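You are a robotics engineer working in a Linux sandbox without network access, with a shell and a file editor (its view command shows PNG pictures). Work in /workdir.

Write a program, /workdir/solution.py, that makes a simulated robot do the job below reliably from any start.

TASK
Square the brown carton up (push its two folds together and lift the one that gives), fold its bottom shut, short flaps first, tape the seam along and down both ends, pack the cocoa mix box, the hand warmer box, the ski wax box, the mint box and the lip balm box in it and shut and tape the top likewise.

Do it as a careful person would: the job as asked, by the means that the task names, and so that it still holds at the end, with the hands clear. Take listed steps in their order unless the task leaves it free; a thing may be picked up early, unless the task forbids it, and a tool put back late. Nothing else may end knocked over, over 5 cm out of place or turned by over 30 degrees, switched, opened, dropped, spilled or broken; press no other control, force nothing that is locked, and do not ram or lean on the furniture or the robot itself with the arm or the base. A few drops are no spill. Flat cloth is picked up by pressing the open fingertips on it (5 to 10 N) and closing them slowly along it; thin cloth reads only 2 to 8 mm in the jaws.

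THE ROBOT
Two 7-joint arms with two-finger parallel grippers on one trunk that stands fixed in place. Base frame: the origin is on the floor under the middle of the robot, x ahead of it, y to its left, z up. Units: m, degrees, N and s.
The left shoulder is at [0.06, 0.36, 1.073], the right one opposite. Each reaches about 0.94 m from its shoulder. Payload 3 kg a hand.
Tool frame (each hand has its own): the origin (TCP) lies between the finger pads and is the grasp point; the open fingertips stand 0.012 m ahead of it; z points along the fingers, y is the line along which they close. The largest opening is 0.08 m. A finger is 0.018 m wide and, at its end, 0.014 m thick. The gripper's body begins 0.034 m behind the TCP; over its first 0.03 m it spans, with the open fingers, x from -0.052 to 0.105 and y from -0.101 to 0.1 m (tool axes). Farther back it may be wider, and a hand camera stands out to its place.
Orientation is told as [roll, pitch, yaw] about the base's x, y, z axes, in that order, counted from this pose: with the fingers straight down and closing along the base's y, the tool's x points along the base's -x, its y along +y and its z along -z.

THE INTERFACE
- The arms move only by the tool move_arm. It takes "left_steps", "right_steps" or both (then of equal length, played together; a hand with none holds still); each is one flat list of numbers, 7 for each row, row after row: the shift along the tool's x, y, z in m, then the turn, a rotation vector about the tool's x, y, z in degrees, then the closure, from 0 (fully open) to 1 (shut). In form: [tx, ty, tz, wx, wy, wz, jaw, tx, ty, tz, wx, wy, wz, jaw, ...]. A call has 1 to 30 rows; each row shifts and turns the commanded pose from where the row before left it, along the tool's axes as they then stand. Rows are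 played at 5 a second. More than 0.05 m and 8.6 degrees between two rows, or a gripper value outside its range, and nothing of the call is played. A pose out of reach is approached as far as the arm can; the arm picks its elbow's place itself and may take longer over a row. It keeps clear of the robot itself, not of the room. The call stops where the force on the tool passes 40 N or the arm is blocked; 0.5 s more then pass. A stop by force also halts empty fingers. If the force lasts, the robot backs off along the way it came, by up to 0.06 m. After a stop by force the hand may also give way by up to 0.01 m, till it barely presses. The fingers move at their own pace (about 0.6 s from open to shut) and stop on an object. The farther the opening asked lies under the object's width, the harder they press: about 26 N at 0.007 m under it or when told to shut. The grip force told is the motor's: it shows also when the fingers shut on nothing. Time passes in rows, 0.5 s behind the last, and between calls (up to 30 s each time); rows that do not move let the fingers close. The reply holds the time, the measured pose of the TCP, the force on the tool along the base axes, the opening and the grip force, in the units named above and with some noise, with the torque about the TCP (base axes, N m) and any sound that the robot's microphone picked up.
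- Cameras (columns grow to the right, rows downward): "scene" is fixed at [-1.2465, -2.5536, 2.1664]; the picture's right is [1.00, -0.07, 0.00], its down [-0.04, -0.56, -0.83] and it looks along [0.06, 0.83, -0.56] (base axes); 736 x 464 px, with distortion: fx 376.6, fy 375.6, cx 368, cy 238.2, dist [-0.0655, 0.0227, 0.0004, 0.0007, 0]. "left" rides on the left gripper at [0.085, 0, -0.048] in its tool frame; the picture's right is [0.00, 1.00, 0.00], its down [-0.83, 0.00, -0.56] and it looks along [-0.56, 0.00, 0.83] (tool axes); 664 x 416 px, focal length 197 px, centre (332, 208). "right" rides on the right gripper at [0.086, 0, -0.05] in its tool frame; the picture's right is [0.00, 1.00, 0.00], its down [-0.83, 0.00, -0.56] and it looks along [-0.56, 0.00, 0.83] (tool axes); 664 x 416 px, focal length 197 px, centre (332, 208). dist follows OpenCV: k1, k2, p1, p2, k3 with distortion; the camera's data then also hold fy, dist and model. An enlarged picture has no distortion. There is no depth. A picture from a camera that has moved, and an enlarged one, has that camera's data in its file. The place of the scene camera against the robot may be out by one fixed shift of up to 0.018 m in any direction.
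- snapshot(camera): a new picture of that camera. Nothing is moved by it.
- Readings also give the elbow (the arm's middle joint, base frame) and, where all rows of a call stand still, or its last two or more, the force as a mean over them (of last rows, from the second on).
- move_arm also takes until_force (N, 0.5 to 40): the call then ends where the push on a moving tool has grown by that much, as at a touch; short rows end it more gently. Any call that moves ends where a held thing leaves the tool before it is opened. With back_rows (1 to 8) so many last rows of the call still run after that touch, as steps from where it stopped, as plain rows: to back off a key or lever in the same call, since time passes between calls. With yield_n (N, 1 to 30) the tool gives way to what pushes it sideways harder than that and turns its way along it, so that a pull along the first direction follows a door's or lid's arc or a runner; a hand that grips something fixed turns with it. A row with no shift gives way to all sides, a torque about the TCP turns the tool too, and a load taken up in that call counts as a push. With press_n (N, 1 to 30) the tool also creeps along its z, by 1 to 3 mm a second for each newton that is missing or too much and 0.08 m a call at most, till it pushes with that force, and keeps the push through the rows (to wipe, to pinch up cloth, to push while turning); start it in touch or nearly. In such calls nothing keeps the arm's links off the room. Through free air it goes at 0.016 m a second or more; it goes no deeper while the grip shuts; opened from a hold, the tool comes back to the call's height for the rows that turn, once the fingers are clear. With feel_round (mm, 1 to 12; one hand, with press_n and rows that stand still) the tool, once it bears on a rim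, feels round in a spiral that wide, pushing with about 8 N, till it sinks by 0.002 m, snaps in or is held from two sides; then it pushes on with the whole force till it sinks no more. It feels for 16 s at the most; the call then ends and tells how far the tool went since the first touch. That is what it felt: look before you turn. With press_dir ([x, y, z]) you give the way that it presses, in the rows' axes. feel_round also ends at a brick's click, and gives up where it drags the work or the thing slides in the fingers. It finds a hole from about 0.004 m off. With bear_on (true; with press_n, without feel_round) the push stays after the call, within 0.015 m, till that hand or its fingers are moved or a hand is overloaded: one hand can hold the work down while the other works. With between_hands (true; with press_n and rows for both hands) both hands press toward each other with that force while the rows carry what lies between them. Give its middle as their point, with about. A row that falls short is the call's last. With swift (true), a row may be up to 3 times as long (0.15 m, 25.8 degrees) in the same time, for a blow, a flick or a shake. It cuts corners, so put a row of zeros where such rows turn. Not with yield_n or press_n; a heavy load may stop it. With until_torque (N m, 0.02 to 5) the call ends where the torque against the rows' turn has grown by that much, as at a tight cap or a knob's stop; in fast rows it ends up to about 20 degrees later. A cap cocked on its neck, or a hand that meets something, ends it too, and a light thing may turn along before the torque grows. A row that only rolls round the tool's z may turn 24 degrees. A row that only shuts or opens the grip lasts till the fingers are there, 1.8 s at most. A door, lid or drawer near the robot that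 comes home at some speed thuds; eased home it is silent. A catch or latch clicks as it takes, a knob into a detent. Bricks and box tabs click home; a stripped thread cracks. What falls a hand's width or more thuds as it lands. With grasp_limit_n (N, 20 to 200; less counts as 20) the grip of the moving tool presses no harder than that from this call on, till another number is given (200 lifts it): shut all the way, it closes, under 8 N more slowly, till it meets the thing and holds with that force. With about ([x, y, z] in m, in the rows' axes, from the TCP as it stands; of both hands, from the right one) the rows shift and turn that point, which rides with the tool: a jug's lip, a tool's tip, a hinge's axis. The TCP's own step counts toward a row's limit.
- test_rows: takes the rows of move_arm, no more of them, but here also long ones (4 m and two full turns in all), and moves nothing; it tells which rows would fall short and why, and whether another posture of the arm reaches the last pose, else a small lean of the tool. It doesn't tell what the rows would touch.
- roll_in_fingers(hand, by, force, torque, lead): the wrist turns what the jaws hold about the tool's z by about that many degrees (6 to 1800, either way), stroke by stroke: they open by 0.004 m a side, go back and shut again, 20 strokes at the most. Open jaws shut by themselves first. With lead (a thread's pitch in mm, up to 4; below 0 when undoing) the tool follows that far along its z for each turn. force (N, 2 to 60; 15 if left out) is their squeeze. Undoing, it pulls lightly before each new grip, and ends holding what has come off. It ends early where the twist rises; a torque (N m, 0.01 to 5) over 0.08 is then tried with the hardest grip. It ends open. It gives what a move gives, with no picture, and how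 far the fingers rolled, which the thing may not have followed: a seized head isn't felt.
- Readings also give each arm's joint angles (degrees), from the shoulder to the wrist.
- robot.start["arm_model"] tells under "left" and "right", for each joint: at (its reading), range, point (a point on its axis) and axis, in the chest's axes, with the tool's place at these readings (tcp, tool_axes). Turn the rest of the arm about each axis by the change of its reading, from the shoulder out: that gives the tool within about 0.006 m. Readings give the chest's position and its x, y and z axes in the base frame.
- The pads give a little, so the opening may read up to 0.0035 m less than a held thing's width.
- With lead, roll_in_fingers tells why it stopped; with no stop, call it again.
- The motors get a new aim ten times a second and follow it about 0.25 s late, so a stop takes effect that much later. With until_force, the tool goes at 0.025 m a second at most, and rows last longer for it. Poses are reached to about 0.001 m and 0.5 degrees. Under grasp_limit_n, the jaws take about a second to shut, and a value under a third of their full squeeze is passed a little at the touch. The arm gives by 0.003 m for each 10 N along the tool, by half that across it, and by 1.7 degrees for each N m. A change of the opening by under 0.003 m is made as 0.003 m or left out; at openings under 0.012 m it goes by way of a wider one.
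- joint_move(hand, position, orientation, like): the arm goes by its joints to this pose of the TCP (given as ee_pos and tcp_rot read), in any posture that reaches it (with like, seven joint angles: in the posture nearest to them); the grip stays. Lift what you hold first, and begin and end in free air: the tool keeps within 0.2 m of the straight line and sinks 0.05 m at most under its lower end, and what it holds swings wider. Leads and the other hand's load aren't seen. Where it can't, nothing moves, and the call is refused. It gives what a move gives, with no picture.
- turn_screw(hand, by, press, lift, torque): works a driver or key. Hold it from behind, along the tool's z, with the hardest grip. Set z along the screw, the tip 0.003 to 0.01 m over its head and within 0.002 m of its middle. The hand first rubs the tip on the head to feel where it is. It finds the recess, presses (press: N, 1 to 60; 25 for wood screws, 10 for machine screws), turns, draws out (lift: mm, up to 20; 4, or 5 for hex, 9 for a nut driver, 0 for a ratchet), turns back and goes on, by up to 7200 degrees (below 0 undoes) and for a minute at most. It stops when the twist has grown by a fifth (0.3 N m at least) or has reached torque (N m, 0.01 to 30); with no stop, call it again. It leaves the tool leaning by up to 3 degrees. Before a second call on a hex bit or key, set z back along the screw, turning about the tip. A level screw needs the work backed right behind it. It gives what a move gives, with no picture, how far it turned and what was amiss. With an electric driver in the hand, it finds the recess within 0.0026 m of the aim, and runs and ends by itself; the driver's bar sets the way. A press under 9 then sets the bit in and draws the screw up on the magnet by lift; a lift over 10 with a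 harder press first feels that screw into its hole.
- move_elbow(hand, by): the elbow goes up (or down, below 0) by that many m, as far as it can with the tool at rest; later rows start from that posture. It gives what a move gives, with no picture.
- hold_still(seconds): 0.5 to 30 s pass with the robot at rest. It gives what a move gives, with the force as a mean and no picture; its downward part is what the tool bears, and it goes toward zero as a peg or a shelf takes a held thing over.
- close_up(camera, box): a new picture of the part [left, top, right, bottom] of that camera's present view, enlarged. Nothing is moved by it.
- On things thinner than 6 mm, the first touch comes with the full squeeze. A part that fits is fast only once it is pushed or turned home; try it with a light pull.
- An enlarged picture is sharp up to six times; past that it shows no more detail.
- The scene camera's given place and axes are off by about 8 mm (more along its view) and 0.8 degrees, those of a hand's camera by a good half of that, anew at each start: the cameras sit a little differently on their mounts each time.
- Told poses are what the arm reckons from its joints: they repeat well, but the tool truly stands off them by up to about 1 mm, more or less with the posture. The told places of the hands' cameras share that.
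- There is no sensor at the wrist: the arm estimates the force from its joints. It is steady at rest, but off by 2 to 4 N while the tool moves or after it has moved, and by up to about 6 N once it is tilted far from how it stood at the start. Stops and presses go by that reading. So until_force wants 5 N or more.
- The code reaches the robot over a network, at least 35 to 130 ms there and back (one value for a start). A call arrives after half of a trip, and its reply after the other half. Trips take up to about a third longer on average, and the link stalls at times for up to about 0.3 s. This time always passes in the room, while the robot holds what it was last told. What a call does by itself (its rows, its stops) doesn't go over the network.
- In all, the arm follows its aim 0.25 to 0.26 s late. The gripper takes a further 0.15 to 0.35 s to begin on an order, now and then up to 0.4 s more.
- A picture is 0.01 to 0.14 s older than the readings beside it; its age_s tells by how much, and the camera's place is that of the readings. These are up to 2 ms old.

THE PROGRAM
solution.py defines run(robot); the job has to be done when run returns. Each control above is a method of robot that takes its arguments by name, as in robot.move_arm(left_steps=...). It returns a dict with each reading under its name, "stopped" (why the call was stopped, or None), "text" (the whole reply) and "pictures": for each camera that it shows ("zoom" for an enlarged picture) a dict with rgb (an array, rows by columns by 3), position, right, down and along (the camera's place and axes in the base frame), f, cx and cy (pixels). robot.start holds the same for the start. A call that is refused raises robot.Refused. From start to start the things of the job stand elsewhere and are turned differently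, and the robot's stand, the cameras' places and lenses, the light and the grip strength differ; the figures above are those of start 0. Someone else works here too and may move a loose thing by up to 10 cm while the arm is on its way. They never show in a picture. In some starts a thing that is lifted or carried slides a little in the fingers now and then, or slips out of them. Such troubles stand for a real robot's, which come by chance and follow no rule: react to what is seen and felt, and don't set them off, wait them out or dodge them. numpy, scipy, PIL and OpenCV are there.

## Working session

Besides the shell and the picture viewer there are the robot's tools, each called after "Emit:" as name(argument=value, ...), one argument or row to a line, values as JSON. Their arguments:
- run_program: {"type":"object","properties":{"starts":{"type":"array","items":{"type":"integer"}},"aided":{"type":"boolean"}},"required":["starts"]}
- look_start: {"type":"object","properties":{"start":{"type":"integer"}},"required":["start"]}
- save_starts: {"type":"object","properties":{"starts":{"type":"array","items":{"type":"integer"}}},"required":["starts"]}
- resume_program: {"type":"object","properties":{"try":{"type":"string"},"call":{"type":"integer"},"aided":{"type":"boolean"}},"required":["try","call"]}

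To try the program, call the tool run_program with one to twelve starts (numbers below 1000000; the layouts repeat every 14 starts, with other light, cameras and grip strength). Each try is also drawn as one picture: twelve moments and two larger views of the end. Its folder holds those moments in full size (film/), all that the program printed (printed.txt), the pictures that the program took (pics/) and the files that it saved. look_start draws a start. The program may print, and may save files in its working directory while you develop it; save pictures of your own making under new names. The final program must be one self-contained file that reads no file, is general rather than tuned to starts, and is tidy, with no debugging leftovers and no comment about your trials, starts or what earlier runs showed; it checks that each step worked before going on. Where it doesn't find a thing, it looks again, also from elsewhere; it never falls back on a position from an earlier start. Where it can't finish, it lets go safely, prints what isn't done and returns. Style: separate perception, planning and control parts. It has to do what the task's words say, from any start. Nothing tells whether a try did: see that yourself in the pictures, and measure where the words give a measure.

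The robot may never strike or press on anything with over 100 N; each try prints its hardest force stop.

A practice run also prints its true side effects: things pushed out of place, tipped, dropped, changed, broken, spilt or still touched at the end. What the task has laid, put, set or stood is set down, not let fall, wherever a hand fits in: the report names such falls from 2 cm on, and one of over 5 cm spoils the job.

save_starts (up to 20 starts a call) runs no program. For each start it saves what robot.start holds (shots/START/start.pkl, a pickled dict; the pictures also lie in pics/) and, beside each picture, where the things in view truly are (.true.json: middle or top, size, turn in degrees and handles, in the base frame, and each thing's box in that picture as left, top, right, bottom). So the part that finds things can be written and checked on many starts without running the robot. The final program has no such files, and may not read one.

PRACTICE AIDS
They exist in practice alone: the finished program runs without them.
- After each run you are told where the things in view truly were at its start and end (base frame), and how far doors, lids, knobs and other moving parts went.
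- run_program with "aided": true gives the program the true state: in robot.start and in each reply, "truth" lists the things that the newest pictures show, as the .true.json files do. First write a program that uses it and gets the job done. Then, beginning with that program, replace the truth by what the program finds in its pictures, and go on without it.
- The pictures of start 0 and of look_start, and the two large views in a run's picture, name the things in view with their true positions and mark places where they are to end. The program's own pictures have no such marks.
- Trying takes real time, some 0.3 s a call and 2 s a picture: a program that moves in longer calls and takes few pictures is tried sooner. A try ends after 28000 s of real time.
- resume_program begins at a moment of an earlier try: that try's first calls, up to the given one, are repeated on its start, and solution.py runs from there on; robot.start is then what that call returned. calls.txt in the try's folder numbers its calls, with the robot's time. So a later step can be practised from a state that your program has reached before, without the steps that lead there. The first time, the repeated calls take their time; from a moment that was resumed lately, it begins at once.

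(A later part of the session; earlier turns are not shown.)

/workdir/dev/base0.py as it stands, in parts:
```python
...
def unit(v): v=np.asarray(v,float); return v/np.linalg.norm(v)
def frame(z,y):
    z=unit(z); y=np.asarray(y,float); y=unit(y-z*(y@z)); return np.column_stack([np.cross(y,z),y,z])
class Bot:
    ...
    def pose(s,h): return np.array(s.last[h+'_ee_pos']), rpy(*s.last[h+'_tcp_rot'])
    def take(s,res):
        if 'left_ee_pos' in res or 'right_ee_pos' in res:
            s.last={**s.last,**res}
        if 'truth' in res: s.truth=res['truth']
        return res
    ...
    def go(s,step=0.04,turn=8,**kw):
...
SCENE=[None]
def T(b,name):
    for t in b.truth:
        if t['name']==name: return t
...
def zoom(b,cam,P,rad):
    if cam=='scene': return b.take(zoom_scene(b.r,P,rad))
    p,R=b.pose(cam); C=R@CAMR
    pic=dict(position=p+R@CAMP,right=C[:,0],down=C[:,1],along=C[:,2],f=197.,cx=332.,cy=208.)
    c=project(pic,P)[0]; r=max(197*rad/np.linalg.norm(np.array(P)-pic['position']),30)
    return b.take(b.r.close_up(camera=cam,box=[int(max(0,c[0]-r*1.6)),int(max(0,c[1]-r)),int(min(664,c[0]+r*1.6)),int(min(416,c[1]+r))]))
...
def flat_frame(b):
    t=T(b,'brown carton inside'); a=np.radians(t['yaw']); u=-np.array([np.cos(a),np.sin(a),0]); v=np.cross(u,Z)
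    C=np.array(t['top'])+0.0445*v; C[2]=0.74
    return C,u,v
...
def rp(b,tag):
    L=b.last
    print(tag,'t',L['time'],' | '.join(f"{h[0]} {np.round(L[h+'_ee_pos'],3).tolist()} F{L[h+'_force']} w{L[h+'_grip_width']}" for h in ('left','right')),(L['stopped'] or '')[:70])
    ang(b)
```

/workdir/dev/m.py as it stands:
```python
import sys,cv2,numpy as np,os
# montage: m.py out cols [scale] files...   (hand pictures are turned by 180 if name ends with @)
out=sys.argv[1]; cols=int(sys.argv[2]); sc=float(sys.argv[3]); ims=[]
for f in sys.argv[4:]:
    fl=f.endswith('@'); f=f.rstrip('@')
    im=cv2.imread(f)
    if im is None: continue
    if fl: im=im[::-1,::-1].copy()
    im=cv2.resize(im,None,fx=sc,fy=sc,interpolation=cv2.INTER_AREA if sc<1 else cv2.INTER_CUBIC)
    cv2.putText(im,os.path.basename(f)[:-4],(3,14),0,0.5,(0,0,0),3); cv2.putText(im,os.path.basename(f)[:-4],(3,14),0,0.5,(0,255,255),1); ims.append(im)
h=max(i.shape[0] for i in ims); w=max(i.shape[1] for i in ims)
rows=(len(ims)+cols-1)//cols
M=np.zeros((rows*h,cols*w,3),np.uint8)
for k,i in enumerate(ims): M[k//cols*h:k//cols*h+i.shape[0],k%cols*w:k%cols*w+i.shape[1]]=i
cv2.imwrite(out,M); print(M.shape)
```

Emit:
run_program(
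  starts=[5],
  aided=true,
)

```text
start 5: the program ran to its end; ended at 23 s after 22 calls; force stops 0; side effects: parcel left is still touched; picture: runs/006_start5/film.png
truly, at the start (base frame, m): brown carton middle [0.722, -0.046, 0.742], turned -89.0 degrees; cocoa mix box middle [0.803, 0.141, 0.758], turned 126.0 degrees; brown carton inside top [0.678, -0.047, 0.818], turned -89.0 degrees; hand warmer box middle [0.748, 0.326, 0.758], turned 120.0 degrees; ski wax box middle [0.673, 0.176, 0.754], turned -122.0 degrees; mint box middle [0.762, -0.386, 0.752], turned -169.0 degrees; lip balm box middle [0.857, -0.359, 0.751], turned 71.0 degrees; brown carton back bottom flap middle [0.637, -0.198, 0.751], turned to 0.0 degrees (shut 90.0, open 0.0); brown carton back wall middle [0.725, -0.196, 0.751], turned to 178.0 degrees (shut 90.0, open 0.0); brown carton back top flap middle [0.814, -0.194, 0.751], turned to 0.0 degrees (shut 90.0, open 0.0); brown carton front bottom flap middle [0.634, -0.048, 0.742], turned to 0.0 degrees (shut 90.0, open 0.0); brown carton left bottom flap middle [0.637, -0.013, 0.748], turned to 0.0 degrees (shut 90.0, open 0.0); brown carton left wall middle [0.722, -0.011, 0.748], turned to 2.0 degrees (shut 90.0, open 0.0); brown carton left top flap middle [0.807, -0.01, 0.748], turned to 0.0 degrees (shut 90.0, open 0.0); brown carton front top flap middle [0.811, -0.045, 0.742], turned to 0.0 degrees (shut 90.0, open 0.0); red tape gun middle [0.712, -0.542, 0.769], turned 4.0 degrees
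truly, at the end (base frame, m): brown carton middle [0.724, -0.047, 0.742], turned -89.0 degrees; cocoa mix box middle [0.803, 0.141, 0.758], turned 126.0 degrees; brown carton inside top [0.679, -0.048, 0.818], turned -89.0 degrees; hand warmer box middle [0.748, 0.326, 0.758], turned 120.0 degrees; ski wax box middle [0.673, 0.176, 0.754], turned -122.0 degrees; mint box middle [0.762, -0.386, 0.752], turned -169.0 degrees; lip balm box middle [0.857, -0.359, 0.751], turned 71.0 degrees; brown carton left wall middle [0.723, -0.012, 0.748], turned to 2.0 degrees (shut 90.0, open 0.0); brown carton left bottom flap middle [0.638, -0.013, 0.748], turned to 0.0 degrees (shut 90.0, open 0.0); brown carton left top flap middle [0.808, -0.01, 0.748], turned to 0.0 degrees (shut 90.0, open 0.0); brown carton right wall middle [0.727, -0.232, 0.744], turned to 2.0 degrees (shut 90.0, open 0.0); brown carton front bottom flap middle [0.635, -0.048, 0.742], turned to 0.0 degrees (shut 90.0, open 0.0); brown carton front top flap middle [0.813, -0.045, 0.742], turned to 0.0 degrees (shut 90.0, open 0.0); brown carton right bottom flap middle [0.642, -0.233, 0.744], turned to -0.0 degrees (shut 90.0, open 0.0); brown carton right top flap middle [0.812, -0.23, 0.744], turned to -0.0 degrees (shut 90.0, open 0.0); brown carton back wall middle [0.726, -0.197, 0.751], turned to 178.0 degrees (shut 90.0, open 0.0)
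truly, parts that move: brown carton back bottom flap turns from 90 (shut) to 0 (open) degrees: 0 at the start, 0 to 0 on the way, 0 at the end; brown carton back wall turns from 90 (shut) to 0 (open) degrees: 178 at the start, 178 to 178 on the way, 178 at the end; brown carton back top flap turns from 90 (shut) to 0 (open) degrees: 0 at the start, 0 to 0 on the way, 0 at the end; brown carton front bottom flap turns from 90 (shut) to 0 (open) degrees: 0 at the start, 0 to 0 on the way, 0 at the end; brown carton left bottom flap turns from 90 (shut) to 0 (open) degrees: 0 at the start, 0 to 0 on the way, 0 at the end; brown carton left wall turns from 90 (shut) to 0 (open) degrees: 2 at the start, 2 to 2 on the way, 2 at the end; brown carton left top flap turns from 90 (shut) to 0 (open) degrees: 0 at the start, 0 to 0 on the way, 0 at the end; brown carton front top flap turns from 90 (shut) to 0 (open) degrees: 0 at the start, 0 to 0 on the way, 0 at the end
), ([0.679, -0.047, 0.818], -89.0, None)]
th 60 t 12.9 l [0.722, 0.06, 0.76] F[-1.0, -1.4, 2.5] w0.0399 | r [0.726, -0.234, 0.889] F[1.3, -0.7, 0.2] w0.0399 
      {'back b': 0.0, 'back wall': 178.0, 'front b': 0.0, 'front t': 0.0, 'left b': 0.0, 'left t': 0.0, 'left wall': 2.0, 'right b': -0.0, 'right wall': 2.0} [([0.724, -0.047, 0.742], -89.0, 0), ([0.679, -0.047, 0.818], -89.0, None)]
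hold t 15.6 l [0.722, 0.06, 0.76] F[-1.2, -1.4, 2.7] w0.0399 | r [0.726, -0.234, 0.889] F[0.9, -0.7, 0.2] w0.0399 
      {'back b': 0.0, 'back wall': 178.0, 'front b': 0.0, 'front t': 0.0, 'left b': 0.0, 'left t': 0.0, 'left wall': 2.0, 'right b': -0.0, 'right wall': 2.0} [([0.724, -0.047, 0.742], -89.0, 0), ([0.679, -0.047, 0.818], -89.0, None)]
th 50 t 17.1 l [0.722, 0.06, 0.76] F[-1.4, -0.7, 2.7] w0.0399 | r [0.727, -0.255, 0.874] F[1.0, -0.4, -0.3] w0.0399 
      {'back wall': 178.0, 'front b': 0.0, 'front t': 0.0, 'left b': 0.0, 'left t': 0.0, 'left wall': 2.0, 'right b': -0.0, 'right t': -0.0, 'right wall': 2.0} [([0.724, -0.047, 0.742], -89.0, 0), ([0.679, -0.047, 0.818], -89.0, None)]
th 40 t 18.5 l [0.722, 0.06, 0.76] F[-1.2, -0.5, 2.5] w0.0399 | r [0.727, -0.273, 0.856] F[1.4, -1.1, -0.2] w0.0399 
      {'back wall': 178.0, 'front b': 0.0, 'front t': 0.0, 'left b': 0.0, 'left t': 0.0, 'left wall': 2.0, 'right b': -0.0, 'right t': -0.0, 'right wall': 2.0} [([0.724, -0.047, 0.742], -89.0, 0), ([0.679, -0.047, 0.818], -89.0, None)]
th 30 t 19.8 l [0.722, 0.06, 0.76] F[-1.5, -0.5, 3.3] w0.0399 | r [0.728, -0.289, 0.835] F[0.1, -0.8, 0.4] w0.0399 
      {'back wall': 178.0, 'front b': 0.0, 'front t': 0.0, 'left b': 0.0, 'left t': 0.0, 'left wall': 2.0, 'right b': -0.0, 'right t': -0.0, 'right wall': 2.0} [([0.724, -0.047, 0.742], -89.0, 0), ([0.679, -0.047, 0.818], -89.0, None)]
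th 20 t 21.2 l [0.722, 0.06, 0.76] F[-1.3, -0.8, 2.9] w0.0399 | r [0.728, -0.299, 0.81] F[2.2, -0.4, 1.3] w0.0399 
      {'back wall': 178.0, 'front b': 0.0, 'front t': 0.0, 'left b': 0.0, 'left t': 0.0, 'left wall': 2.0, 'right b': -0.0, 'right t': -0.0, 'right wall': 2.0} [([0.724, -0.047, 0.742], -89.0, 0), ([0.679, -0.048, 0.818], -89.0, None)]
free t 22.7 l [0.722, 0.06, 0.76] F[-1.2, -1.0, 2.8] w0.0399 | r [0.728, -0.34, 0.81] F[0.0, -1.5, -0.6] w0.0399 
      {'back wall': 178.0, 'front b': 0.0, 'front t': 0.0, 'left b': 0.0, 'left t': 0.0, 'left wall': 2.0, 'right b': -0.0, 'right t': -0.0, 'right wall': 2.0} [([0.724, -0.047, 0.742], -89.0, 0), ([0.679, -0.048, 0.818], -89.0, None)]
```

```bash
cd /workdir; P=runs/006_start5; head -12 $P/printed.txt | cut -c1-330; python3 dev/m.py v/a.png 3 0.8 $(ls $P/pics/*zoom.png | sort | head -4)
```

```text
[ 0.01745241 -0.9998477   0.        ]
down t 4.7 l [0.722, 0.06, 0.76] F[-4.3, 1.2, 12.7] w0.0399 | r [0.727, -0.315, 0.764] F[0.6, -2.1, -0.8] w0.0399 
      {'back b': 0.0, 'back t': 0.0, 'back wall': 178.0, 'front b': 0.0, 'front t': 0.0, 'left b': 0.0, 'left t': 0.0, 'left wall': 2.0} [([0.723, -0.047, 0.742], -89.0, 0), ([0.679, -0.048, 0.818], -89.0, None)]
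STOP stopped in row 1 (right hand): the force on the tool changed by as much as was asked; the commanded pose now lies on the row's line, as far along as the tool got
pushed t 5.9 l [0.722, 0.061, 0.76] F[-0.7, 0.2, 3.3] w0.0399 | r [0.728, -0.312, 0.764] F[0.2, -0.7, -0.6] w0.0399 stopped in row 1 (right hand): the force on the tool changed by as muc
      {'back wall': 178.0, 'front b': 0.0, 'front t': 0.0, 'left b': 0.0, 'left t': 0.0, 'left wall': 2.0, 'right b': -0.0, 'right t': -0.0, 'right wall': 2.0} [([0.724, -0.046, 0.742], -89.0, 0), ([0.679, -0.047, 0.818], -89.0, None)]
d [ 0.0006533  -0.00450835  0.01563018]
th 8 t 7.3 l [0.722, 0.06, 0.76] F[-0.8, -1.0, 2.3] w0.0403 | r [0.727, -0.307, 0.779] F[0.8, -2.0, -1.3] w0.0399 
      {'back wall': 178.0, 'front b': 0.0, 'front t': 0.0, 'left b': 0.0, 'left t': 0.0, 'left wall': 2.0, 'right b': -0.0, 'right t': -0.0, 'right wall': 2.0} [([0.724, -0.047, 0.742], -89.0, 0), ([0.679, -0.047, 0.818], -89.0, None)]
th 15 t 8.7 l [0.722, 0.06, 0.76] F[-1.1, -1.3, 2.5] w0.0403 | r [0.728, -0.303, 0.798] F[1.2, -1.9, -1.2] w0.0399 
      {'back wall': 178.0, 'front b': 0.0, 'front t': 0.0, 'left b': 0.0, 'left t': 0.0, 'left wall': 2.0, 'right b': -0.0, 'right t': -0.0, 'right wall': 2.0} [([0.724, -0.047, 0.742], -89.0, 0), ([0.679, -0.047, 0.818], -89.0, None)]
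th 30 t 10.1 l [0.722, 0.06, 0.76] F[-1.0, -1.1, 2.7] w0.0403 | r [0.727, -0.288, 0.834] F[0.6, -1.6, 0.2] w0.0399 
(738, 1767, 3)
```

View /workdir/v/a.png

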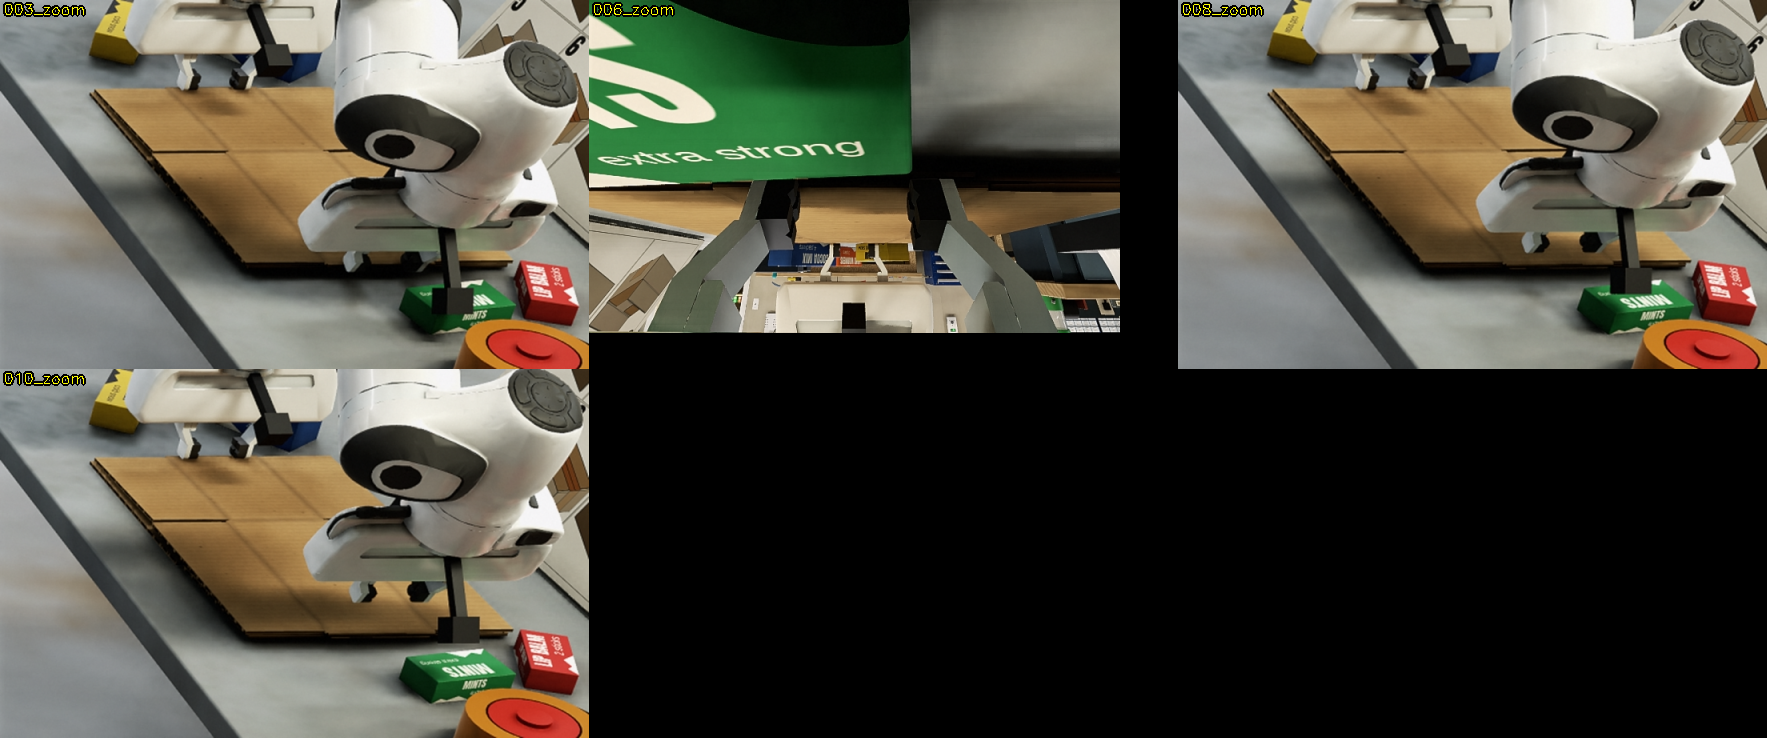

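```bash
cd /workdir; cat >> dev/base0.py <<'E'
import builtins
def print(*a,**k):
    with open('log.txt','a') as f: builtins.print(*a,**k,file=f)
E
cat > dev/last.sh <<'E'
#!/bin/bash
# newest run folder
ls -d /workdir/runs/*/ | sort -V | tail -${1:-1} | head -1
E
chmod +x dev/last.sh
cat dev/base0.py - > solution.py <<'E'
def run(robot):
    b=Bot(robot); SCENE[0]=robot.start['pictures']['scene']
    C,u,v=flat_frame(b)
    RL=frame(-Z,v); print(RL[:,0])
    def RR(t): return frame(-Z*np.cos(np.radians(t))+u*np.sin(np.radians(t)),v)
    def tip(P,R,sx): return P-R@[sx*0.009,0,0.012]
    def fold(th): return C+u*(-0.11-0.151*np.cos(np.radians(th)))+Z*(0.003+0.151*np.sin(np.radians(th)))
    pl=tip(C+0.118*u+0.002*Z,RL,-1); R=RR(20); pr=tip(C-0.268*u+0.007*Z,R,1)
    b.go(left=(pl+0.08*Z,RL,0.5),right=(pr+0.08*Z,R,0.5))
    b.go(left=(pl,),right=(pr,),step=0.015); rp(b,'down')
    b.go(right=(pr+0.03*u,),until_force=8); rp(b,'pushed')
    zoom(b,'scene',C-0.08*u+0.05*Z,0.2)
    zoom(b,'right',fold(0),0.06)
    p0,_=b.pose('right'); d=p0-fold(2)
    print('d',d)
    prev=2
    for th in (8,15,30,45,60):
        b.go(right=[(fold(t)+d+0.003*u,) for t in np.linspace(prev,th,5)[1:]],step=0.01); prev=th
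        zoom(b,'scene',C-0.08*u+0.05*Z,0.2); rp(b,f'th {th}')
    b.take(robot.hold_still(seconds=2)); rp(b,'hold')
    for th in (50,40,30,20):
        b.go(right=[(fold(t)+d+0.003*u,) for t in np.linspace(prev,th,3)[1:]],step=0.01); prev=th
        rp(b,f'th {th}')
    p,_=b.pose('right'); b.go(right=(p-0.04*u,),step=0.01); zoom(b,'scene',C-0.08*u+0.05*Z,0.2); rp(b,'free')
E
```

```text
(no output)
```

Emit:
run_program(
  starts=[5],
  aided=true,
)

```text
start 5: the program ran to its end; ended at 23 s after 22 calls; force stops 0; side effects: none; picture: runs/007_start5/film.png
truly, at the start (base frame, m): brown carton middle [0.722, -0.046, 0.742], turned -89.0 degrees; cocoa mix box middle [0.803, 0.141, 0.758], turned 126.0 degrees; brown carton inside top [0.678, -0.047, 0.818], turned -89.0 degrees; hand warmer box middle [0.748, 0.326, 0.758], turned 120.0 degrees; ski wax box middle [0.673, 0.176, 0.754], turned -122.0 degrees; mint box middle [0.762, -0.386, 0.752], turned -169.0 degrees; lip balm box middle [0.857, -0.359, 0.751], turned 71.0 degrees; brown carton back bottom flap middle [0.637, -0.198, 0.751], turned to 0.0 degrees (shut 90.0, open 0.0); brown carton back wall middle [0.725, -0.196, 0.751], turned to 178.0 degrees (shut 90.0, open 0.0); brown carton back top flap middle [0.814, -0.194, 0.751], turned to 0.0 degrees (shut 90.0, open 0.0); brown carton front bottom flap middle [0.634, -0.048, 0.742], turned to 0.0 degrees (shut 90.0, open 0.0); brown carton left bottom flap middle [0.637, -0.013, 0.748], turned to 0.0 degrees (shut 90.0, open 0.0); brown carton left wall middle [0.722, -0.011, 0.748], turned to 2.0 degrees (shut 90.0, open 0.0); brown carton left top flap middle [0.807, -0.01, 0.748], turned to 0.0 degrees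 (shut 90.0, open 0.0); brown carton front top flap middle [0.811, -0.045, 0.742], turned to 0.0 degrees (shut 90.0, open 0.0); red tape gun middle [0.712, -0.542, 0.769], turned 4.0 degrees
truly, at the end (base frame, m): brown carton middle [0.724, -0.035, 0.742], turned -89.0 degrees; cocoa mix box middle [0.803, 0.141, 0.758], turned 126.0 degrees; brown carton inside top [0.68, -0.036, 0.818], turned -89.0 degrees; hand warmer box middle [0.748, 0.326, 0.758], turned 120.0 degrees; ski wax box middle [0.673, 0.176, 0.754], turned -122.0 degrees; mint box middle [0.762, -0.386, 0.752], turned -169.0 degrees; lip balm box middle [0.857, -0.359, 0.751], turned 71.0 degrees; brown carton left wall middle [0.723, 0.004, 0.767], turned to 16.9 degrees (shut 90.0, open 0.0); brown carton right wall middle [0.727, -0.217, 0.764], turned to 16.9 degrees (shut 90.0, open 0.0); brown carton left bottom flap middle [0.638, 0.003, 0.767], turned to 0.0 degrees (shut 90.0, open 0.0); brown carton left top flap middle [0.808, 0.006, 0.767], turned to 0.0 degrees (shut 90.0, open 0.0); brown carton right bottom flap middle [0.642, -0.218, 0.764], turned to -0.0 degrees (shut 90.0, open 0.0); brown carton right top flap middle [0.812, -0.215, 0.764], turned to -0.0 degrees (shut 90.0, open 0.0); brown carton back wall middle [0.727, -0.178, 0.789], turned to 163.1 degrees (shut 90.0, open 0.0); brown carton front bottom flap middle [0.635, -0.036, 0.742], turned to 0.0 degrees (shut 90.0, open 0.0); brown carton front top flap middle [0.813, -0.033, 0.742], turned to 0.0 degrees (shut 90.0, open 0.0)
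truly, parts that move: brown carton back bottom flap turns from 90 (shut) to 0 (open) degrees: 0 at the start, 0 to 0 on the way, 0 at the end; brown carton back wall turns from 90 (shut) to 0 (open) degrees: 178 at the start, 121.2 to 178 on the way, 163.1 at the end; brown carton back top flap turns from 90 (shut) to 0 (open) degrees: 0 at the start, 0 to 0 on the way, 0 at the end; brown carton front bottom flap turns from 90 (shut) to 0 (open) degrees: 0 at the start, 0 to 0 on the way, 0 at the end; brown carton left bottom flap turns from 90 (shut) to 0 (open) degrees: 0 at the start, 0 to 0 on the way, 0 at the end; brown carton left wall turns from 90 (shut) to 0 (open) degrees: 2 at the start, 2 to 58.8 on the way, 16.9 at the end; brown carton left top flap turns from 90 (shut) to 0 (open) degrees: 0 at the start, 0 to 0 on the way, 0 at the end; brown carton front top flap turns from 90 (shut) to 0 (open) degrees: 0 at the start, 0 to 0 on the way, 0 at the end
```

```bash
cd /workdir; P=$(dev/last.sh); ls $P; cat $P/log.txt | cut -c1-330; python3 dev/m.py v/a.png 3 0.8 $(ls $P/pics/*zoom.png | sort )
```

```text
calls.txt
film
film.png
log.txt
pics
printed.txt
solution.py
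[-0.01745241  0.9998477   0.        ]
down t 4.7 l [0.72, 0.08, 0.754] F[-0.3, -0.4, 1.2] w0.0399 | r [0.728, -0.327, 0.755] F[0.5, -2.0, 0.4] w0.0399 
      {'back b': 0.0, 'back t': 0.0, 'back wall': 178.0, 'front b': 0.0, 'front t': 0.0, 'left b': 0.0, 'left t': 0.0, 'left wall': 2.0} [([0.722, -0.046, 0.742], -89.0, 0), ([0.678, -0.047, 0.818], -89.0, None)]
STOP stopped in row 1 (right hand): the force on the tool changed by as much as was asked; the commanded pose now lies on the row's line, as far along as the tool got
pushed t 6.7 l [0.721, 0.085, 0.754] F[-1.2, 0.1, 1.1] w0.0399 | r [0.727, -0.305, 0.755] F[1.2, -1.6, -0.5] w0.0399 stopped in row 1 (right hand): the force on the tool changed by as muc
      {'back b': 0.0, 'back t': 0.0, 'back wall': 178.0, 'front b': 0.0, 'front t': 0.0, 'left b': 0.0, 'left t': 0.0, 'left wall': 2.0} [([0.724, -0.033, 0.742], -89.0, 0), ([0.679, -0.034, 0.818], -89.0, None)]
d [-0.0003467   0.00229165  0.00693018]
th 8 t 8.2 l [0.721, 0.086, 0.754] F[-2.8, 2.4, 0.9] w0.0399 | r [0.727, -0.303, 0.771] F[1.2, -4.9, -2.2] w0.0399 
      {'back wall': 178.0, 'front b': 0.0, 'front t': 0.0, 'left b': 0.0, 'left t': 0.0, 'left wall': 2.0, 'right b': -0.0, 'right t': -0.0, 'right wall': 2.0} [([0.724, -0.032, 0.746], -89.0, 2), ([0.679, -0.03, 0.822], -89.0, None)]
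th 15 t 9.6 l [0.722, 0.088, 0.754] F[-1.1, 5.3, 2.2] w0.0399 | r [0.727, -0.299, 0.789] F[0.6, -8.2, -1.1] w0.0399 
      {'back wall': 178.0, 'front b': 0.0, 'front t': 0.0, 'left b': 0.0, 'left t': 0.0, 'left wall': 2.0, 'right b': -0.0, 'right t': -0.0, 'right wall': 2.0} [([0.724, -0.03, 0.751], -89.0, 5), ([0.679, -0.024, 0.828], -89.0, None)]
th 30 t 11.2 l [0.722, 0.089, 0.753] F[-0.9, 6.5, 0.4] w0.0399 | r [0.726, -0.282, 0.827] F[2.1, -8.0, 0.4] w0.0399 
      {'back wall': 150.3, 'front b': 0.0, 'front t': 0.0, 'left b': 0.0, 'left t': 0.0, 'left wall': 29.7, 'right b': -0.0, 'right t': -0.0, 'right wall': 29.7} [([0.724, -0.03, 0.742], -89.0, 0), ([0.679, -0.031, 0.818], -89.0, None)]
th 45 t 12.6 l [0.722, 0.09, 0.753] F[-0.7, 7.0, 0.4] w0.0399 | r [0.727, -0.258, 0.858] F[0.4, -7.0, 2.7] w0.0399 
      {'back wall': 135.2, 'front b': 0.0, 'front t': 0.0, 'left b': 0.0, 'left t': 0.0, 'left wall': 44.8, 'right b': -0.0, 'right t': -0.0, 'right wall': 44.8} [([0.724, -0.031, 0.742], -89.0, 0), ([0.679, -0.031, 0.818], -89.0, None)]
th 60 t 14.0 l [0.724, 0.093, 0.758] F[-4.6, 16.3, 10.7] w0.0399 | r [0.726, -0.231, 0.881] F[1.0, -17.2, 3.6] w0.0399 
      {'back b': 0.0, 'back t': 0.0, 'back wall': 121.3, 'left b': 0.0, 'left t': 0.0, 'left wall': 58.8, 'right b': -0.0, 'right t': -0.0, 'right wall': 58.7} [([0.725, -0.032, 0.742], -89.0, 0), ([0.681, -0.033, 0.818], -89.0, None)]
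hold t 16.6 l [0.724, 0.092, 0.758] F[-4.3, 16.1, 10.7] w0.0399 | r [0.726, -0.231, 0.881] F[0.8, -17.0, 3.5] w0.0399 
      {'back b': 0.0, 'back t': 0.0, 'back wall': 121.2, 'left b': 0.0, 'left t': 0.0, 'left wall': 58.8, 'right b': -0.0, 'right t': -0.0, 'right wall': 58.8} [([0.725, -0.032, 0.742], -89.0, 0), ([0.681, -0.033, 0.818], -89.0, None)]
th 50 t 17.7 l [0.723, 0.089, 0.757] F[0.1, 7.8, 6.4] w0.0399 | r [0.727, -0.246, 0.87] F[-0.5, -12.4, 10.6] w0.0399 
      {'back b': 0.0, 'back wall': 128.3, 'front b': 0.0, 'left b': 0.0, 'left t': 0.0, 'left wall': 51.7, 'right b': -0.0, 'right t': -0.0, 'right wall': 51.7} [([0.725, -0.032, 0.742], -89.0, 0), ([0.68, -0.033, 0.818], -89.0, None)]
th 40 t 19.1 l [0.723, 0.089, 0.757] F[-1.2, 8.3, 7.1] w0.0399 | r [0.726, -0.268, 0.847] F[2.1, -14.8, 10.6] w0.0399 
      {'back b': 0.0, 'back wall': 140.7, 'front b': 0.0, 'left b': 0.0, 'left t': 0.0, 'left wall': 39.3, 'right b': -0.0, 'right t': -0.0, 'right wall': 39.3} [([0.725, -0.031, 0.742], -89.0, 0), ([0.68, -0.032, 0.818], -89.0, None)]
th 30 t 20.5 l [0.723, 0.089, 0.757] F[-2.3, 9.9, 7.8] w0.0399 | r [0.726, -0.283, 0.824] F[0.1, -15.6, 7.1] w0.0399 
      {'back b': 0.0, 'back wall': 151.5, 'front b': 0.0, 'left b': 0.0, 'left t': 0.0, 'left wall': 28.6, 'right b': -0.0, 'right t': -0.0, 'right wall': 28.6} [([0.725, -0.03, 0.742], -89.0, 0), ([0.68, -0.031, 0.818], -89.0, None)]
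th 20 t 21.8 l [0.723, 0.09, 0.757] F[-2.5, 10.5, 8.4] w0.0399 | r [0.726, -0.292, 0.799] F[0.1, -16.8, 4.5] w0.0399 
      {'back b': 0.0, 'back wall': 161.8, 'front b': 0.0, 'left b': 0.0, 'left t': 0.0, 'left wall': 18.2, 'right b': -0.0, 'right t': -0.0, 'right wall': 18.2} [([0.725, -0.029, 0.742], -89.0, 0), ([0.68, -0.03, 0.818], -89.0, None)]
free t 23.4 l [0.721, 0.085, 0.754] F[-1.8, 0.0, 0.9] w0.0399 | r [0.725, -0.323, 0.795] F[2.0, -0.3, 0.3] w0.0399 
      {'back wall': 163.1, 'front b': 0.0, 'front t': 0.0, 'left b': 0.0, 'left t': 0.0, 'left wall': 16.9, 'right b': -0.0, 'right t': -0.0, 'right wall': 16.9} [([0.724, -0.035, 0.742], -89.0, 0), ([0.68, -0.036, 0.818], -89.0, None)]
(1107, 1767, 3)
```

View /workdir/v/a.png

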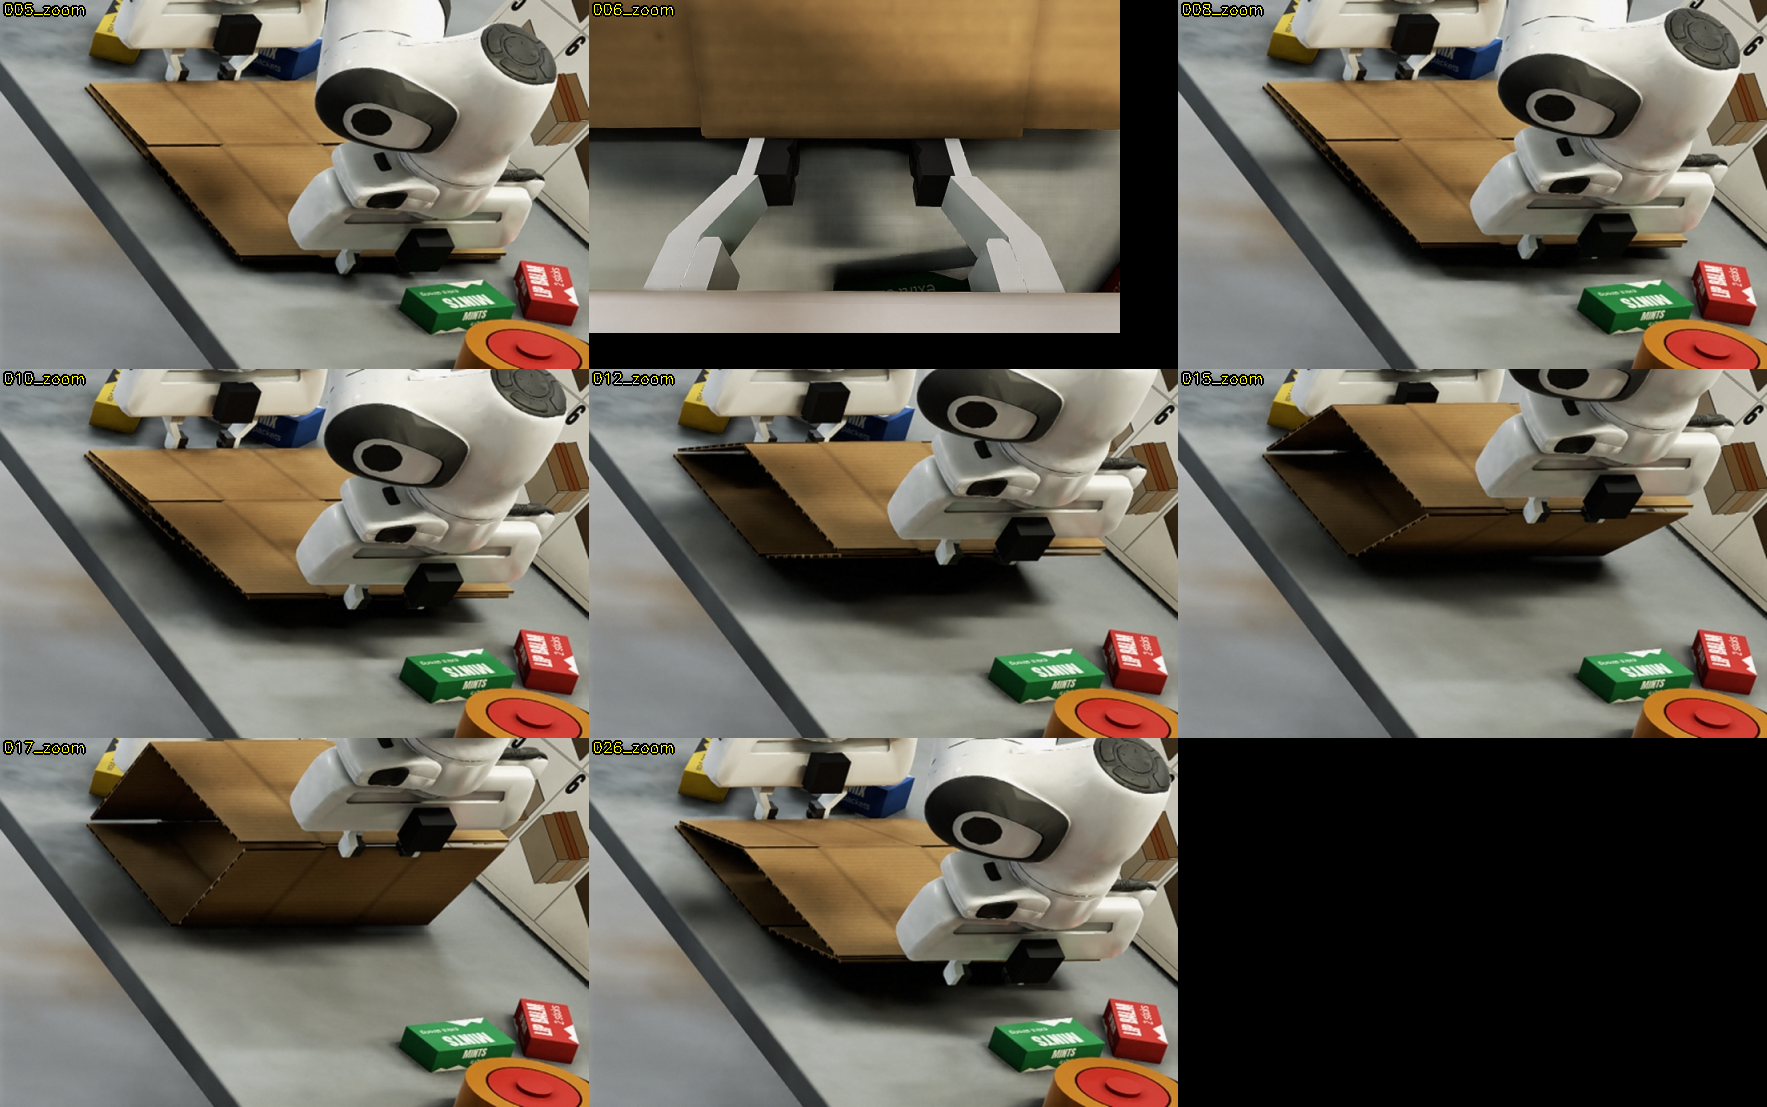

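```bash
cd /workdir; cat dev/base0.py - > solution.py <<'E'
def run(robot):
    b=Bot(robot); SCENE[0]=robot.start['pictures']['scene']
    C,u,v=flat_frame(b)
    rad=np.radians
    def RL(t): return frame(-Z*np.cos(rad(t))-u*np.sin(rad(t)),v)
    def RR(t): return frame(-Z*np.cos(rad(t))+u*np.sin(rad(t)),v)
    pl=C+0.122*u+0.014*Z; pr=C-0.277*u+0.015*Z
    b.go(left=(pl+0.08*Z,RL(0),0.5),right=(pr+0.08*Z,RR(20),0.5))
    b.go(left=(pl,),right=(pr,),step=0.015); rp(b,'down')
    b.go(right=(pr+0.03*u,),until_force=8); rp(b,'pushed')
    l0,Rl=b.pose('left'); r0,Rr=b.pose('right')
    H=C+u*((l0-C)@u-0.009-0.225)+0.003*Z   # hinge on the table
    def folds(th,be):
        return H+0.222*(u*np.cos(rad(be))+Z*np.sin(rad(be))), H+0.151*(-u*np.cos(rad(th-be))+Z*np.sin(rad(th-be)))
    fl,fr=folds(2,0); ol=Rl.T@(l0-fl); orr=Rr.T@(r0-fr); print(ol,orr)
    def hands(th,be,tl,tr,gap=0):
        fl,fr=folds(th,be); d=unit(fl-fr)
        return (fl+gap*d+RL(tl)@ol,RL(tl)),(fr+(0.003-gap)*d+RR(tr)@orr,RR(tr))
    st=[np.array([2,0,0,20,0.])]
    def to(*a,n=4):
        a=np.array(a,float); w=[hands(*(st[0]+(a-st[0])*k/n)) for k in range(1,n+1)]; st[0]=a
        b.go(left=[x[0] for x in w],right=[x[1] for x in w],step=0.012); rp(b,str(a))
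    Zs=lambda: zoom(b,'scene',C-0.08*u+0.08*Z,0.22)
    to(30,0,0,20,0); to(50,0,0,15,0); Zs()
    to(50,0,0,15,0.008); to(50,0,0,15,0.016); to(50,0,0,15,0.024); Zs()
    to(50,0,0,15,0)
    to(70,14,15,20,0); Zs()
    to(90,25,28,22,0); Zs()
    to(105,33,32,25,0); Zs()
    to(120,40,35,25,0); Zs()
    to(110,35,35,25,0); to(100,30,35,25,0); to(90,25,35,25,0); Zs(); to(80,20,35,25,0); Zs()
    to(80,20,35,25,0.03); Zs(); rp(b,'end')
E
```

```text
(no output)
```

Emit:
run_program(
  starts=[5],
  aided=true,
)

```text
start 5: the program ran to its end; ended at 33 s after 27 calls; force stops 0; side effects: none; picture: runs/008_start5/film.png
truly, at the start (base frame, m): brown carton middle [0.722, -0.046, 0.742], turned -89.0 degrees; cocoa mix box middle [0.803, 0.141, 0.758], turned 126.0 degrees; brown carton inside top [0.678, -0.047, 0.818], turned -89.0 degrees; hand warmer box middle [0.748, 0.326, 0.758], turned 120.0 degrees; ski wax box middle [0.673, 0.176, 0.754], turned -122.0 degrees; mint box middle [0.762, -0.386, 0.752], turned -169.0 degrees; lip balm box middle [0.857, -0.359, 0.751], turned 71.0 degrees; brown carton back bottom flap middle [0.637, -0.198, 0.751], turned to 0.0 degrees (shut 90.0, open 0.0); brown carton back wall middle [0.725, -0.196, 0.751], turned to 178.0 degrees (shut 90.0, open 0.0); brown carton back top flap middle [0.814, -0.194, 0.751], turned to 0.0 degrees (shut 90.0, open 0.0); brown carton front bottom flap middle [0.634, -0.048, 0.742], turned to 0.0 degrees (shut 90.0, open 0.0); brown carton left bottom flap middle [0.637, -0.013, 0.748], turned to 0.0 degrees (shut 90.0, open 0.0); brown carton left wall middle [0.722, -0.011, 0.748], turned to 2.0 degrees (shut 90.0, open 0.0); brown carton left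 top flap middle [0.807, -0.01, 0.748], turned to 0.0 degrees (shut 90.0, open 0.0); brown carton front top flap middle [0.811, -0.045, 0.742], turned to 0.0 degrees (shut 90.0, open 0.0); red tape gun middle [0.712, -0.542, 0.769], turned 4.0 degrees
truly, at the end (base frame, m): brown carton middle [0.721, -0.049, 0.742], turned -89.0 degrees; cocoa mix box middle [0.803, 0.141, 0.758], turned 126.0 degrees; brown carton inside top [0.677, -0.05, 0.819], turned -89.0 degrees; hand warmer box middle [0.748, 0.326, 0.758], turned 120.0 degrees; ski wax box middle [0.673, 0.176, 0.754], turned -122.0 degrees; mint box middle [0.762, -0.386, 0.752], turned -169.0 degrees; lip balm box middle [0.857, -0.359, 0.751], turned 71.0 degrees; brown carton left wall middle [0.721, -0.011, 0.764], turned to 13.9 degrees (shut 90.0, open 0.0); brown carton back wall middle [0.723, -0.194, 0.782], turned to 166.1 degrees (shut 90.0, open 0.0); brown carton right wall middle [0.724, -0.232, 0.76], turned to 13.9 degrees (shut 90.0, open 0.0); brown carton left top flap middle [0.806, -0.01, 0.764], turned to 0.0 degrees (shut 90.0, open 0.0); brown carton left bottom flap middle [0.636, -0.013, 0.764], turned to 0.0 degrees (shut 90.0, open 0.0); brown carton back top flap middle [0.812, -0.193, 0.782], turned to 0.0 degrees (shut 90.0, open 0.0); brown carton right top flap middle [0.809, -0.231, 0.76], turned to -0.0 degrees (shut 90.0, open 0.0); brown carton back bottom flap middle [0.635, -0.196, 0.782], turned to 0.0 degrees (shut 90.0, open 0.0); brown carton right bottom flap middle [0.639, -0.233, 0.76], turned to -0.0 degrees (shut 90.0, open 0.0)
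truly, parts that move: brown carton back bottom flap turns from 90 (shut) to 0 (open) degrees: 0 at the start, 0 to 0 on the way, 0 at the end; brown carton back wall turns from 90 (shut) to 0 (open) degrees: 178 at the start, 129 to 178 on the way, 166.1 at the end; brown carton back top flap turns from 90 (shut) to 0 (open) degrees: 0 at the start, 0 to 0 on the way, 0 at the end; brown carton front bottom flap turns from 90 (shut) to 0 (open) degrees: 0 at the start, 0 to 0 on the way, 0 at the end; brown carton left bottom flap turns from 90 (shut) to 0 (open) degrees: 0 at the start, 0 to 0 on the way, 0 at the end; brown carton left wall turns from 90 (shut) to 0 (open) degrees: 2 at the start, 2 to 51 on the way, 13.9 at the end; brown carton left top flap turns from 90 (shut) to 0 (open) degrees: 0 at the start, 0 to 0 on the way, 0 at the end; brown carton front top flap turns from 90 (shut) to 0 (open) degrees: 0 at the start, 0 to 0 on the way, 0 at the end
```

```bash
cd /workdir; P=$(dev/last.sh); cat $P/log.txt | sed "s/'[a-z]* [bt]': -\?0.0,\? \?//g" | cut -c1-230; python3 dev/m.py v/a.png 3 0.7 $(ls $P/pics/*zoom.png | sort )
```

```text
down t 6.2 l [0.72, 0.075, 0.754] F[-1.3, -1.0, 1.3] w0.0399 | r [0.727, -0.323, 0.756] F[0.5, -0.1, -1.0] w0.0399 
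      {'back wall': 178.0, 'left wall': 2.0} [([0.722, -0.046, 0.742], -89.0, 0), ([0.678, -0.047, 0.818], -89.0, None)]
STOP stopped in row 1 (right hand): the force on the tool changed by as much as was asked; the commanded pose now lies on the row's line, as far along as the tool got
pushed t 7.7 l [0.721, 0.077, 0.754] F[-1.3, -0.2, 1.1] w0.0399 | r [0.728, -0.312, 0.756] F[0.8, -0.4, -0.3] w0.0399 stopped in row 1 (right hand): the force on the tool changed by as muc
      {'back wall': 178.0, 'left wall': 2.0} [([0.724, -0.041, 0.742], -89.0, 0), ([0.679, -0.042, 0.818], -89.0, None)]
[ 0.01203485  0.0009873  -0.01146158] [-0.00211961  0.00084114 -0.00898836]
[30.  0.  0. 20.  0.] t 9.8 l [0.722, 0.084, 0.754] F[-0.6, 8.4, 3.4] w0.0399 | r [0.728, -0.296, 0.826] F[1.5, -11.3, 2.5] w0.0399 
      {'back wall': 166.5, 'left wall': 13.5} [([0.724, -0.035, 0.753], -89.0, 6), ([0.68, -0.028, 0.83], -89.0, None)]
[50.  0.  0. 15.  0.] t 12.0 l [0.722, 0.079, 0.753] F[-1.1, 13.8, 1.0] w0.0399 | r [0.728, -0.256, 0.87] F[0.0, -14.0, 7.6] w0.0403 
      {'back wall': 129.0, 'left wall': 51.0} [([0.723, -0.041, 0.742], -89.0, 0), ([0.679, -0.042, 0.819], -89.0, None)]
[5.0e+01 0.0e+00 0.0e+00 1.5e+01 8.0e-03] t 13.6 l [0.721, 0.079, 0.754] F[-0.6, 4.8, 0.2] w0.0399 | r [0.726, -0.259, 0.867] F[0.5, -7.9, 6.8] w0.0399 
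      {'back wall': 130.5, 'left wall': 49.5, 'right wall': 49.5} [([0.723, -0.041, 0.742], -89.0, 0), ([0.678, -0.042, 0.818], -89.0, None)]
[5.0e+01 0.0e+00 0.0e+00 1.5e+01 1.6e-02] t 14.9 l [0.721, 0.088, 0.752] F[-2.5, -6.3, 7.0] w0.0399 | r [0.726, -0.266, 0.867] F[0.8, -2.5, -0.3] w0.0399 
      {'back wall': 143.1, 'left wall': 36.9, 'right wall': 36.9} [([0.722, -0.033, 0.749], -89.0, 4), ([0.677, -0.028, 0.826], -89.0, None)]
[5.0e+01 0.0e+00 0.0e+00 1.5e+01 2.4e-02] t 16.4 l [0.721, 0.094, 0.752] F[-1.5, -14.6, 16.0] w0.0403 | r [0.727, -0.278, 0.874] F[0.0, 0.4, -1.0] w0.0399 
      {'back wall': 165.8, 'left wall': 14.2, 'right wall': 14.2} [([0.723, -0.032, 0.742], -89.0, 0), ([0.678, -0.033, 0.818], -89.0, None)]
[50.  0.  0. 15.  0.] t 17.8 l [0.723, 0.093, 0.752] F[-4.6, 10.6, 15.2] w0.0407 | r [0.727, -0.255, 0.866] F[-0.4, -1.3, -1.1] w0.0399 
      {'back wall': 165.8, 'left wall': 14.2, 'right wall': 14.2} [([0.723, -0.032, 0.742], -89.0, 0), ([0.678, -0.033, 0.818], -89.0, None)]
[70. 14. 15. 20.  0.] t 20.7 l [0.719, 0.067, 0.796] F[-1.6, -0.1, 1.4] w0.0399 | r [0.727, -0.243, 0.875] F[0.2, -1.5, 0.6] w0.0399 
      {'back wall': 166.1, 'left wall': 13.9, 'right wall': 13.9} [([0.721, -0.049, 0.742], -89.0, 0), ([0.677, -0.05, 0.819], -89.0, None)]
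[90. 25. 28. 22.  0.] t 22.7 l [0.721, 0.062, 0.842] F[-2.2, -0.6, 0.1] w0.0399 | r [0.727, -0.222, 0.887] F[0.3, -1.6, -1.2] w0.0399 
      {'back wall': 166.1, 'left wall': 13.9, 'right wall': 13.9} [([0.721, -0.049, 0.742], -89.0, 0), ([0.677, -0.05, 0.819], -89.0, None)]
[105.  33.  32.  25.   0.] t 24.1 l [0.722, 0.046, 0.867] F[-1.8, 1.0, -0.4] w0.0399 | r [0.726, -0.206, 0.893] F[0.4, -1.9, -1.0] w0.0399 
      {'back wall': 166.1, 'left wall': 13.9, 'right wall': 13.9} [([0.721, -0.049, 0.742], -89.0, 0), ([0.677, -0.05, 0.819], -89.0, None)]
[120.  40.  35.  25.   0.] t 25.5 l [0.722, 0.03, 0.888] F[-2.1, 0.8, 0.1] w0.0399 | r [0.726, -0.186, 0.899] F[0.8, -1.0, 0.0] w0.0399 
      {'back wall': 166.1, 'left wall': 13.9, 'right wall': 13.9} [([0.721, -0.049, 0.742], -89.0, 0), ([0.677, -0.05, 0.819], -89.0, None)]
[110.  35.  35.  25.   0.] t 26.9 l [0.722, 0.042, 0.872] F[-2.1, -0.8, 1.7] w0.0399 | r [0.726, -0.198, 0.896] F[-0.3, -1.2, -0.2] w0.0399 
      {'back wall': 166.1, 'left wall': 13.9, 'right wall': 13.9} [([0.721, -0.049, 0.742], -89.0, 0), ([0.677, -0.05, 0.819], -89.0, None)]
[100.  30.  35.  25.   0.] t 28.3 l [0.722, 0.053, 0.856] F[-1.8, -0.7, 1.9] w0.0399 | r [0.726, -0.211, 0.892] F[0.4, -1.5, -1.1] w0.0399 
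      {'back wall': 166.1, 'left wall': 13.9, 'right wall': 13.9} [([0.721, -0.049, 0.742], -89.0, 0), ([0.677, -0.05, 0.819], -89.0, None)]
[90. 25. 35. 25.  0.] t 29.6 l [0.722, 0.061, 0.839] F[-1.3, 0.0, 1.9] w0.0399 | r [0.726, -0.223, 0.887] F[0.5, -1.2, -1.1] w0.0399 
      {'back wall': 166.1, 'left wall': 13.9, 'right wall': 13.9} [([0.721, -0.049, 0.742], -89.0, 0), ([0.677, -0.05, 0.819], -89.0, None)]
[80. 20. 35. 25.  0.] t 31.0 l [0.722, 0.068, 0.821] F[-2.5, -0.7, 1.5] w0.0399 | r [0.726, -0.235, 0.88] F[-0.3, -1.0, 0.6] w0.0399 
      {'back wall': 166.1, 'left wall': 13.9, 'right wall': 13.9} [([0.721, -0.049, 0.742], -89.0, 0), ([0.677, -0.05, 0.819], -89.0, None)]
[8.0e+01 2.0e+01 3.5e+01 2.5e+01 3.0e-02] t 32.6 l [0.72, 0.098, 0.816] F[-1.5, 0.1, 1.1] w0.0399 | r [0.727, -0.265, 0.886] F[0.7, -0.7, -0.4] w0.0399 
      {'back wall': 166.1, 'left wall': 13.9, 'right wall': 13.9} [([0.721, -0.049, 0.742], -89.0, 0), ([0.677, -0.05, 0.819], -89.0, None)]
end t 32.6 l [0.72, 0.098, 0.816] F[-1.5, 0.1, 1.1] w0.0399 | r [0.727, -0.265, 0.886] F[0.7, -0.7, -0.4] w0.0399 
      {'back wall': 166.1, 'left wall': 13.9, 'right wall': 13.9} [([0.721, -0.049, 0.742], -89.0, 0), ([0.677, -0.05, 0.819], -89.0, None)]
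(969, 1545, 3)
```

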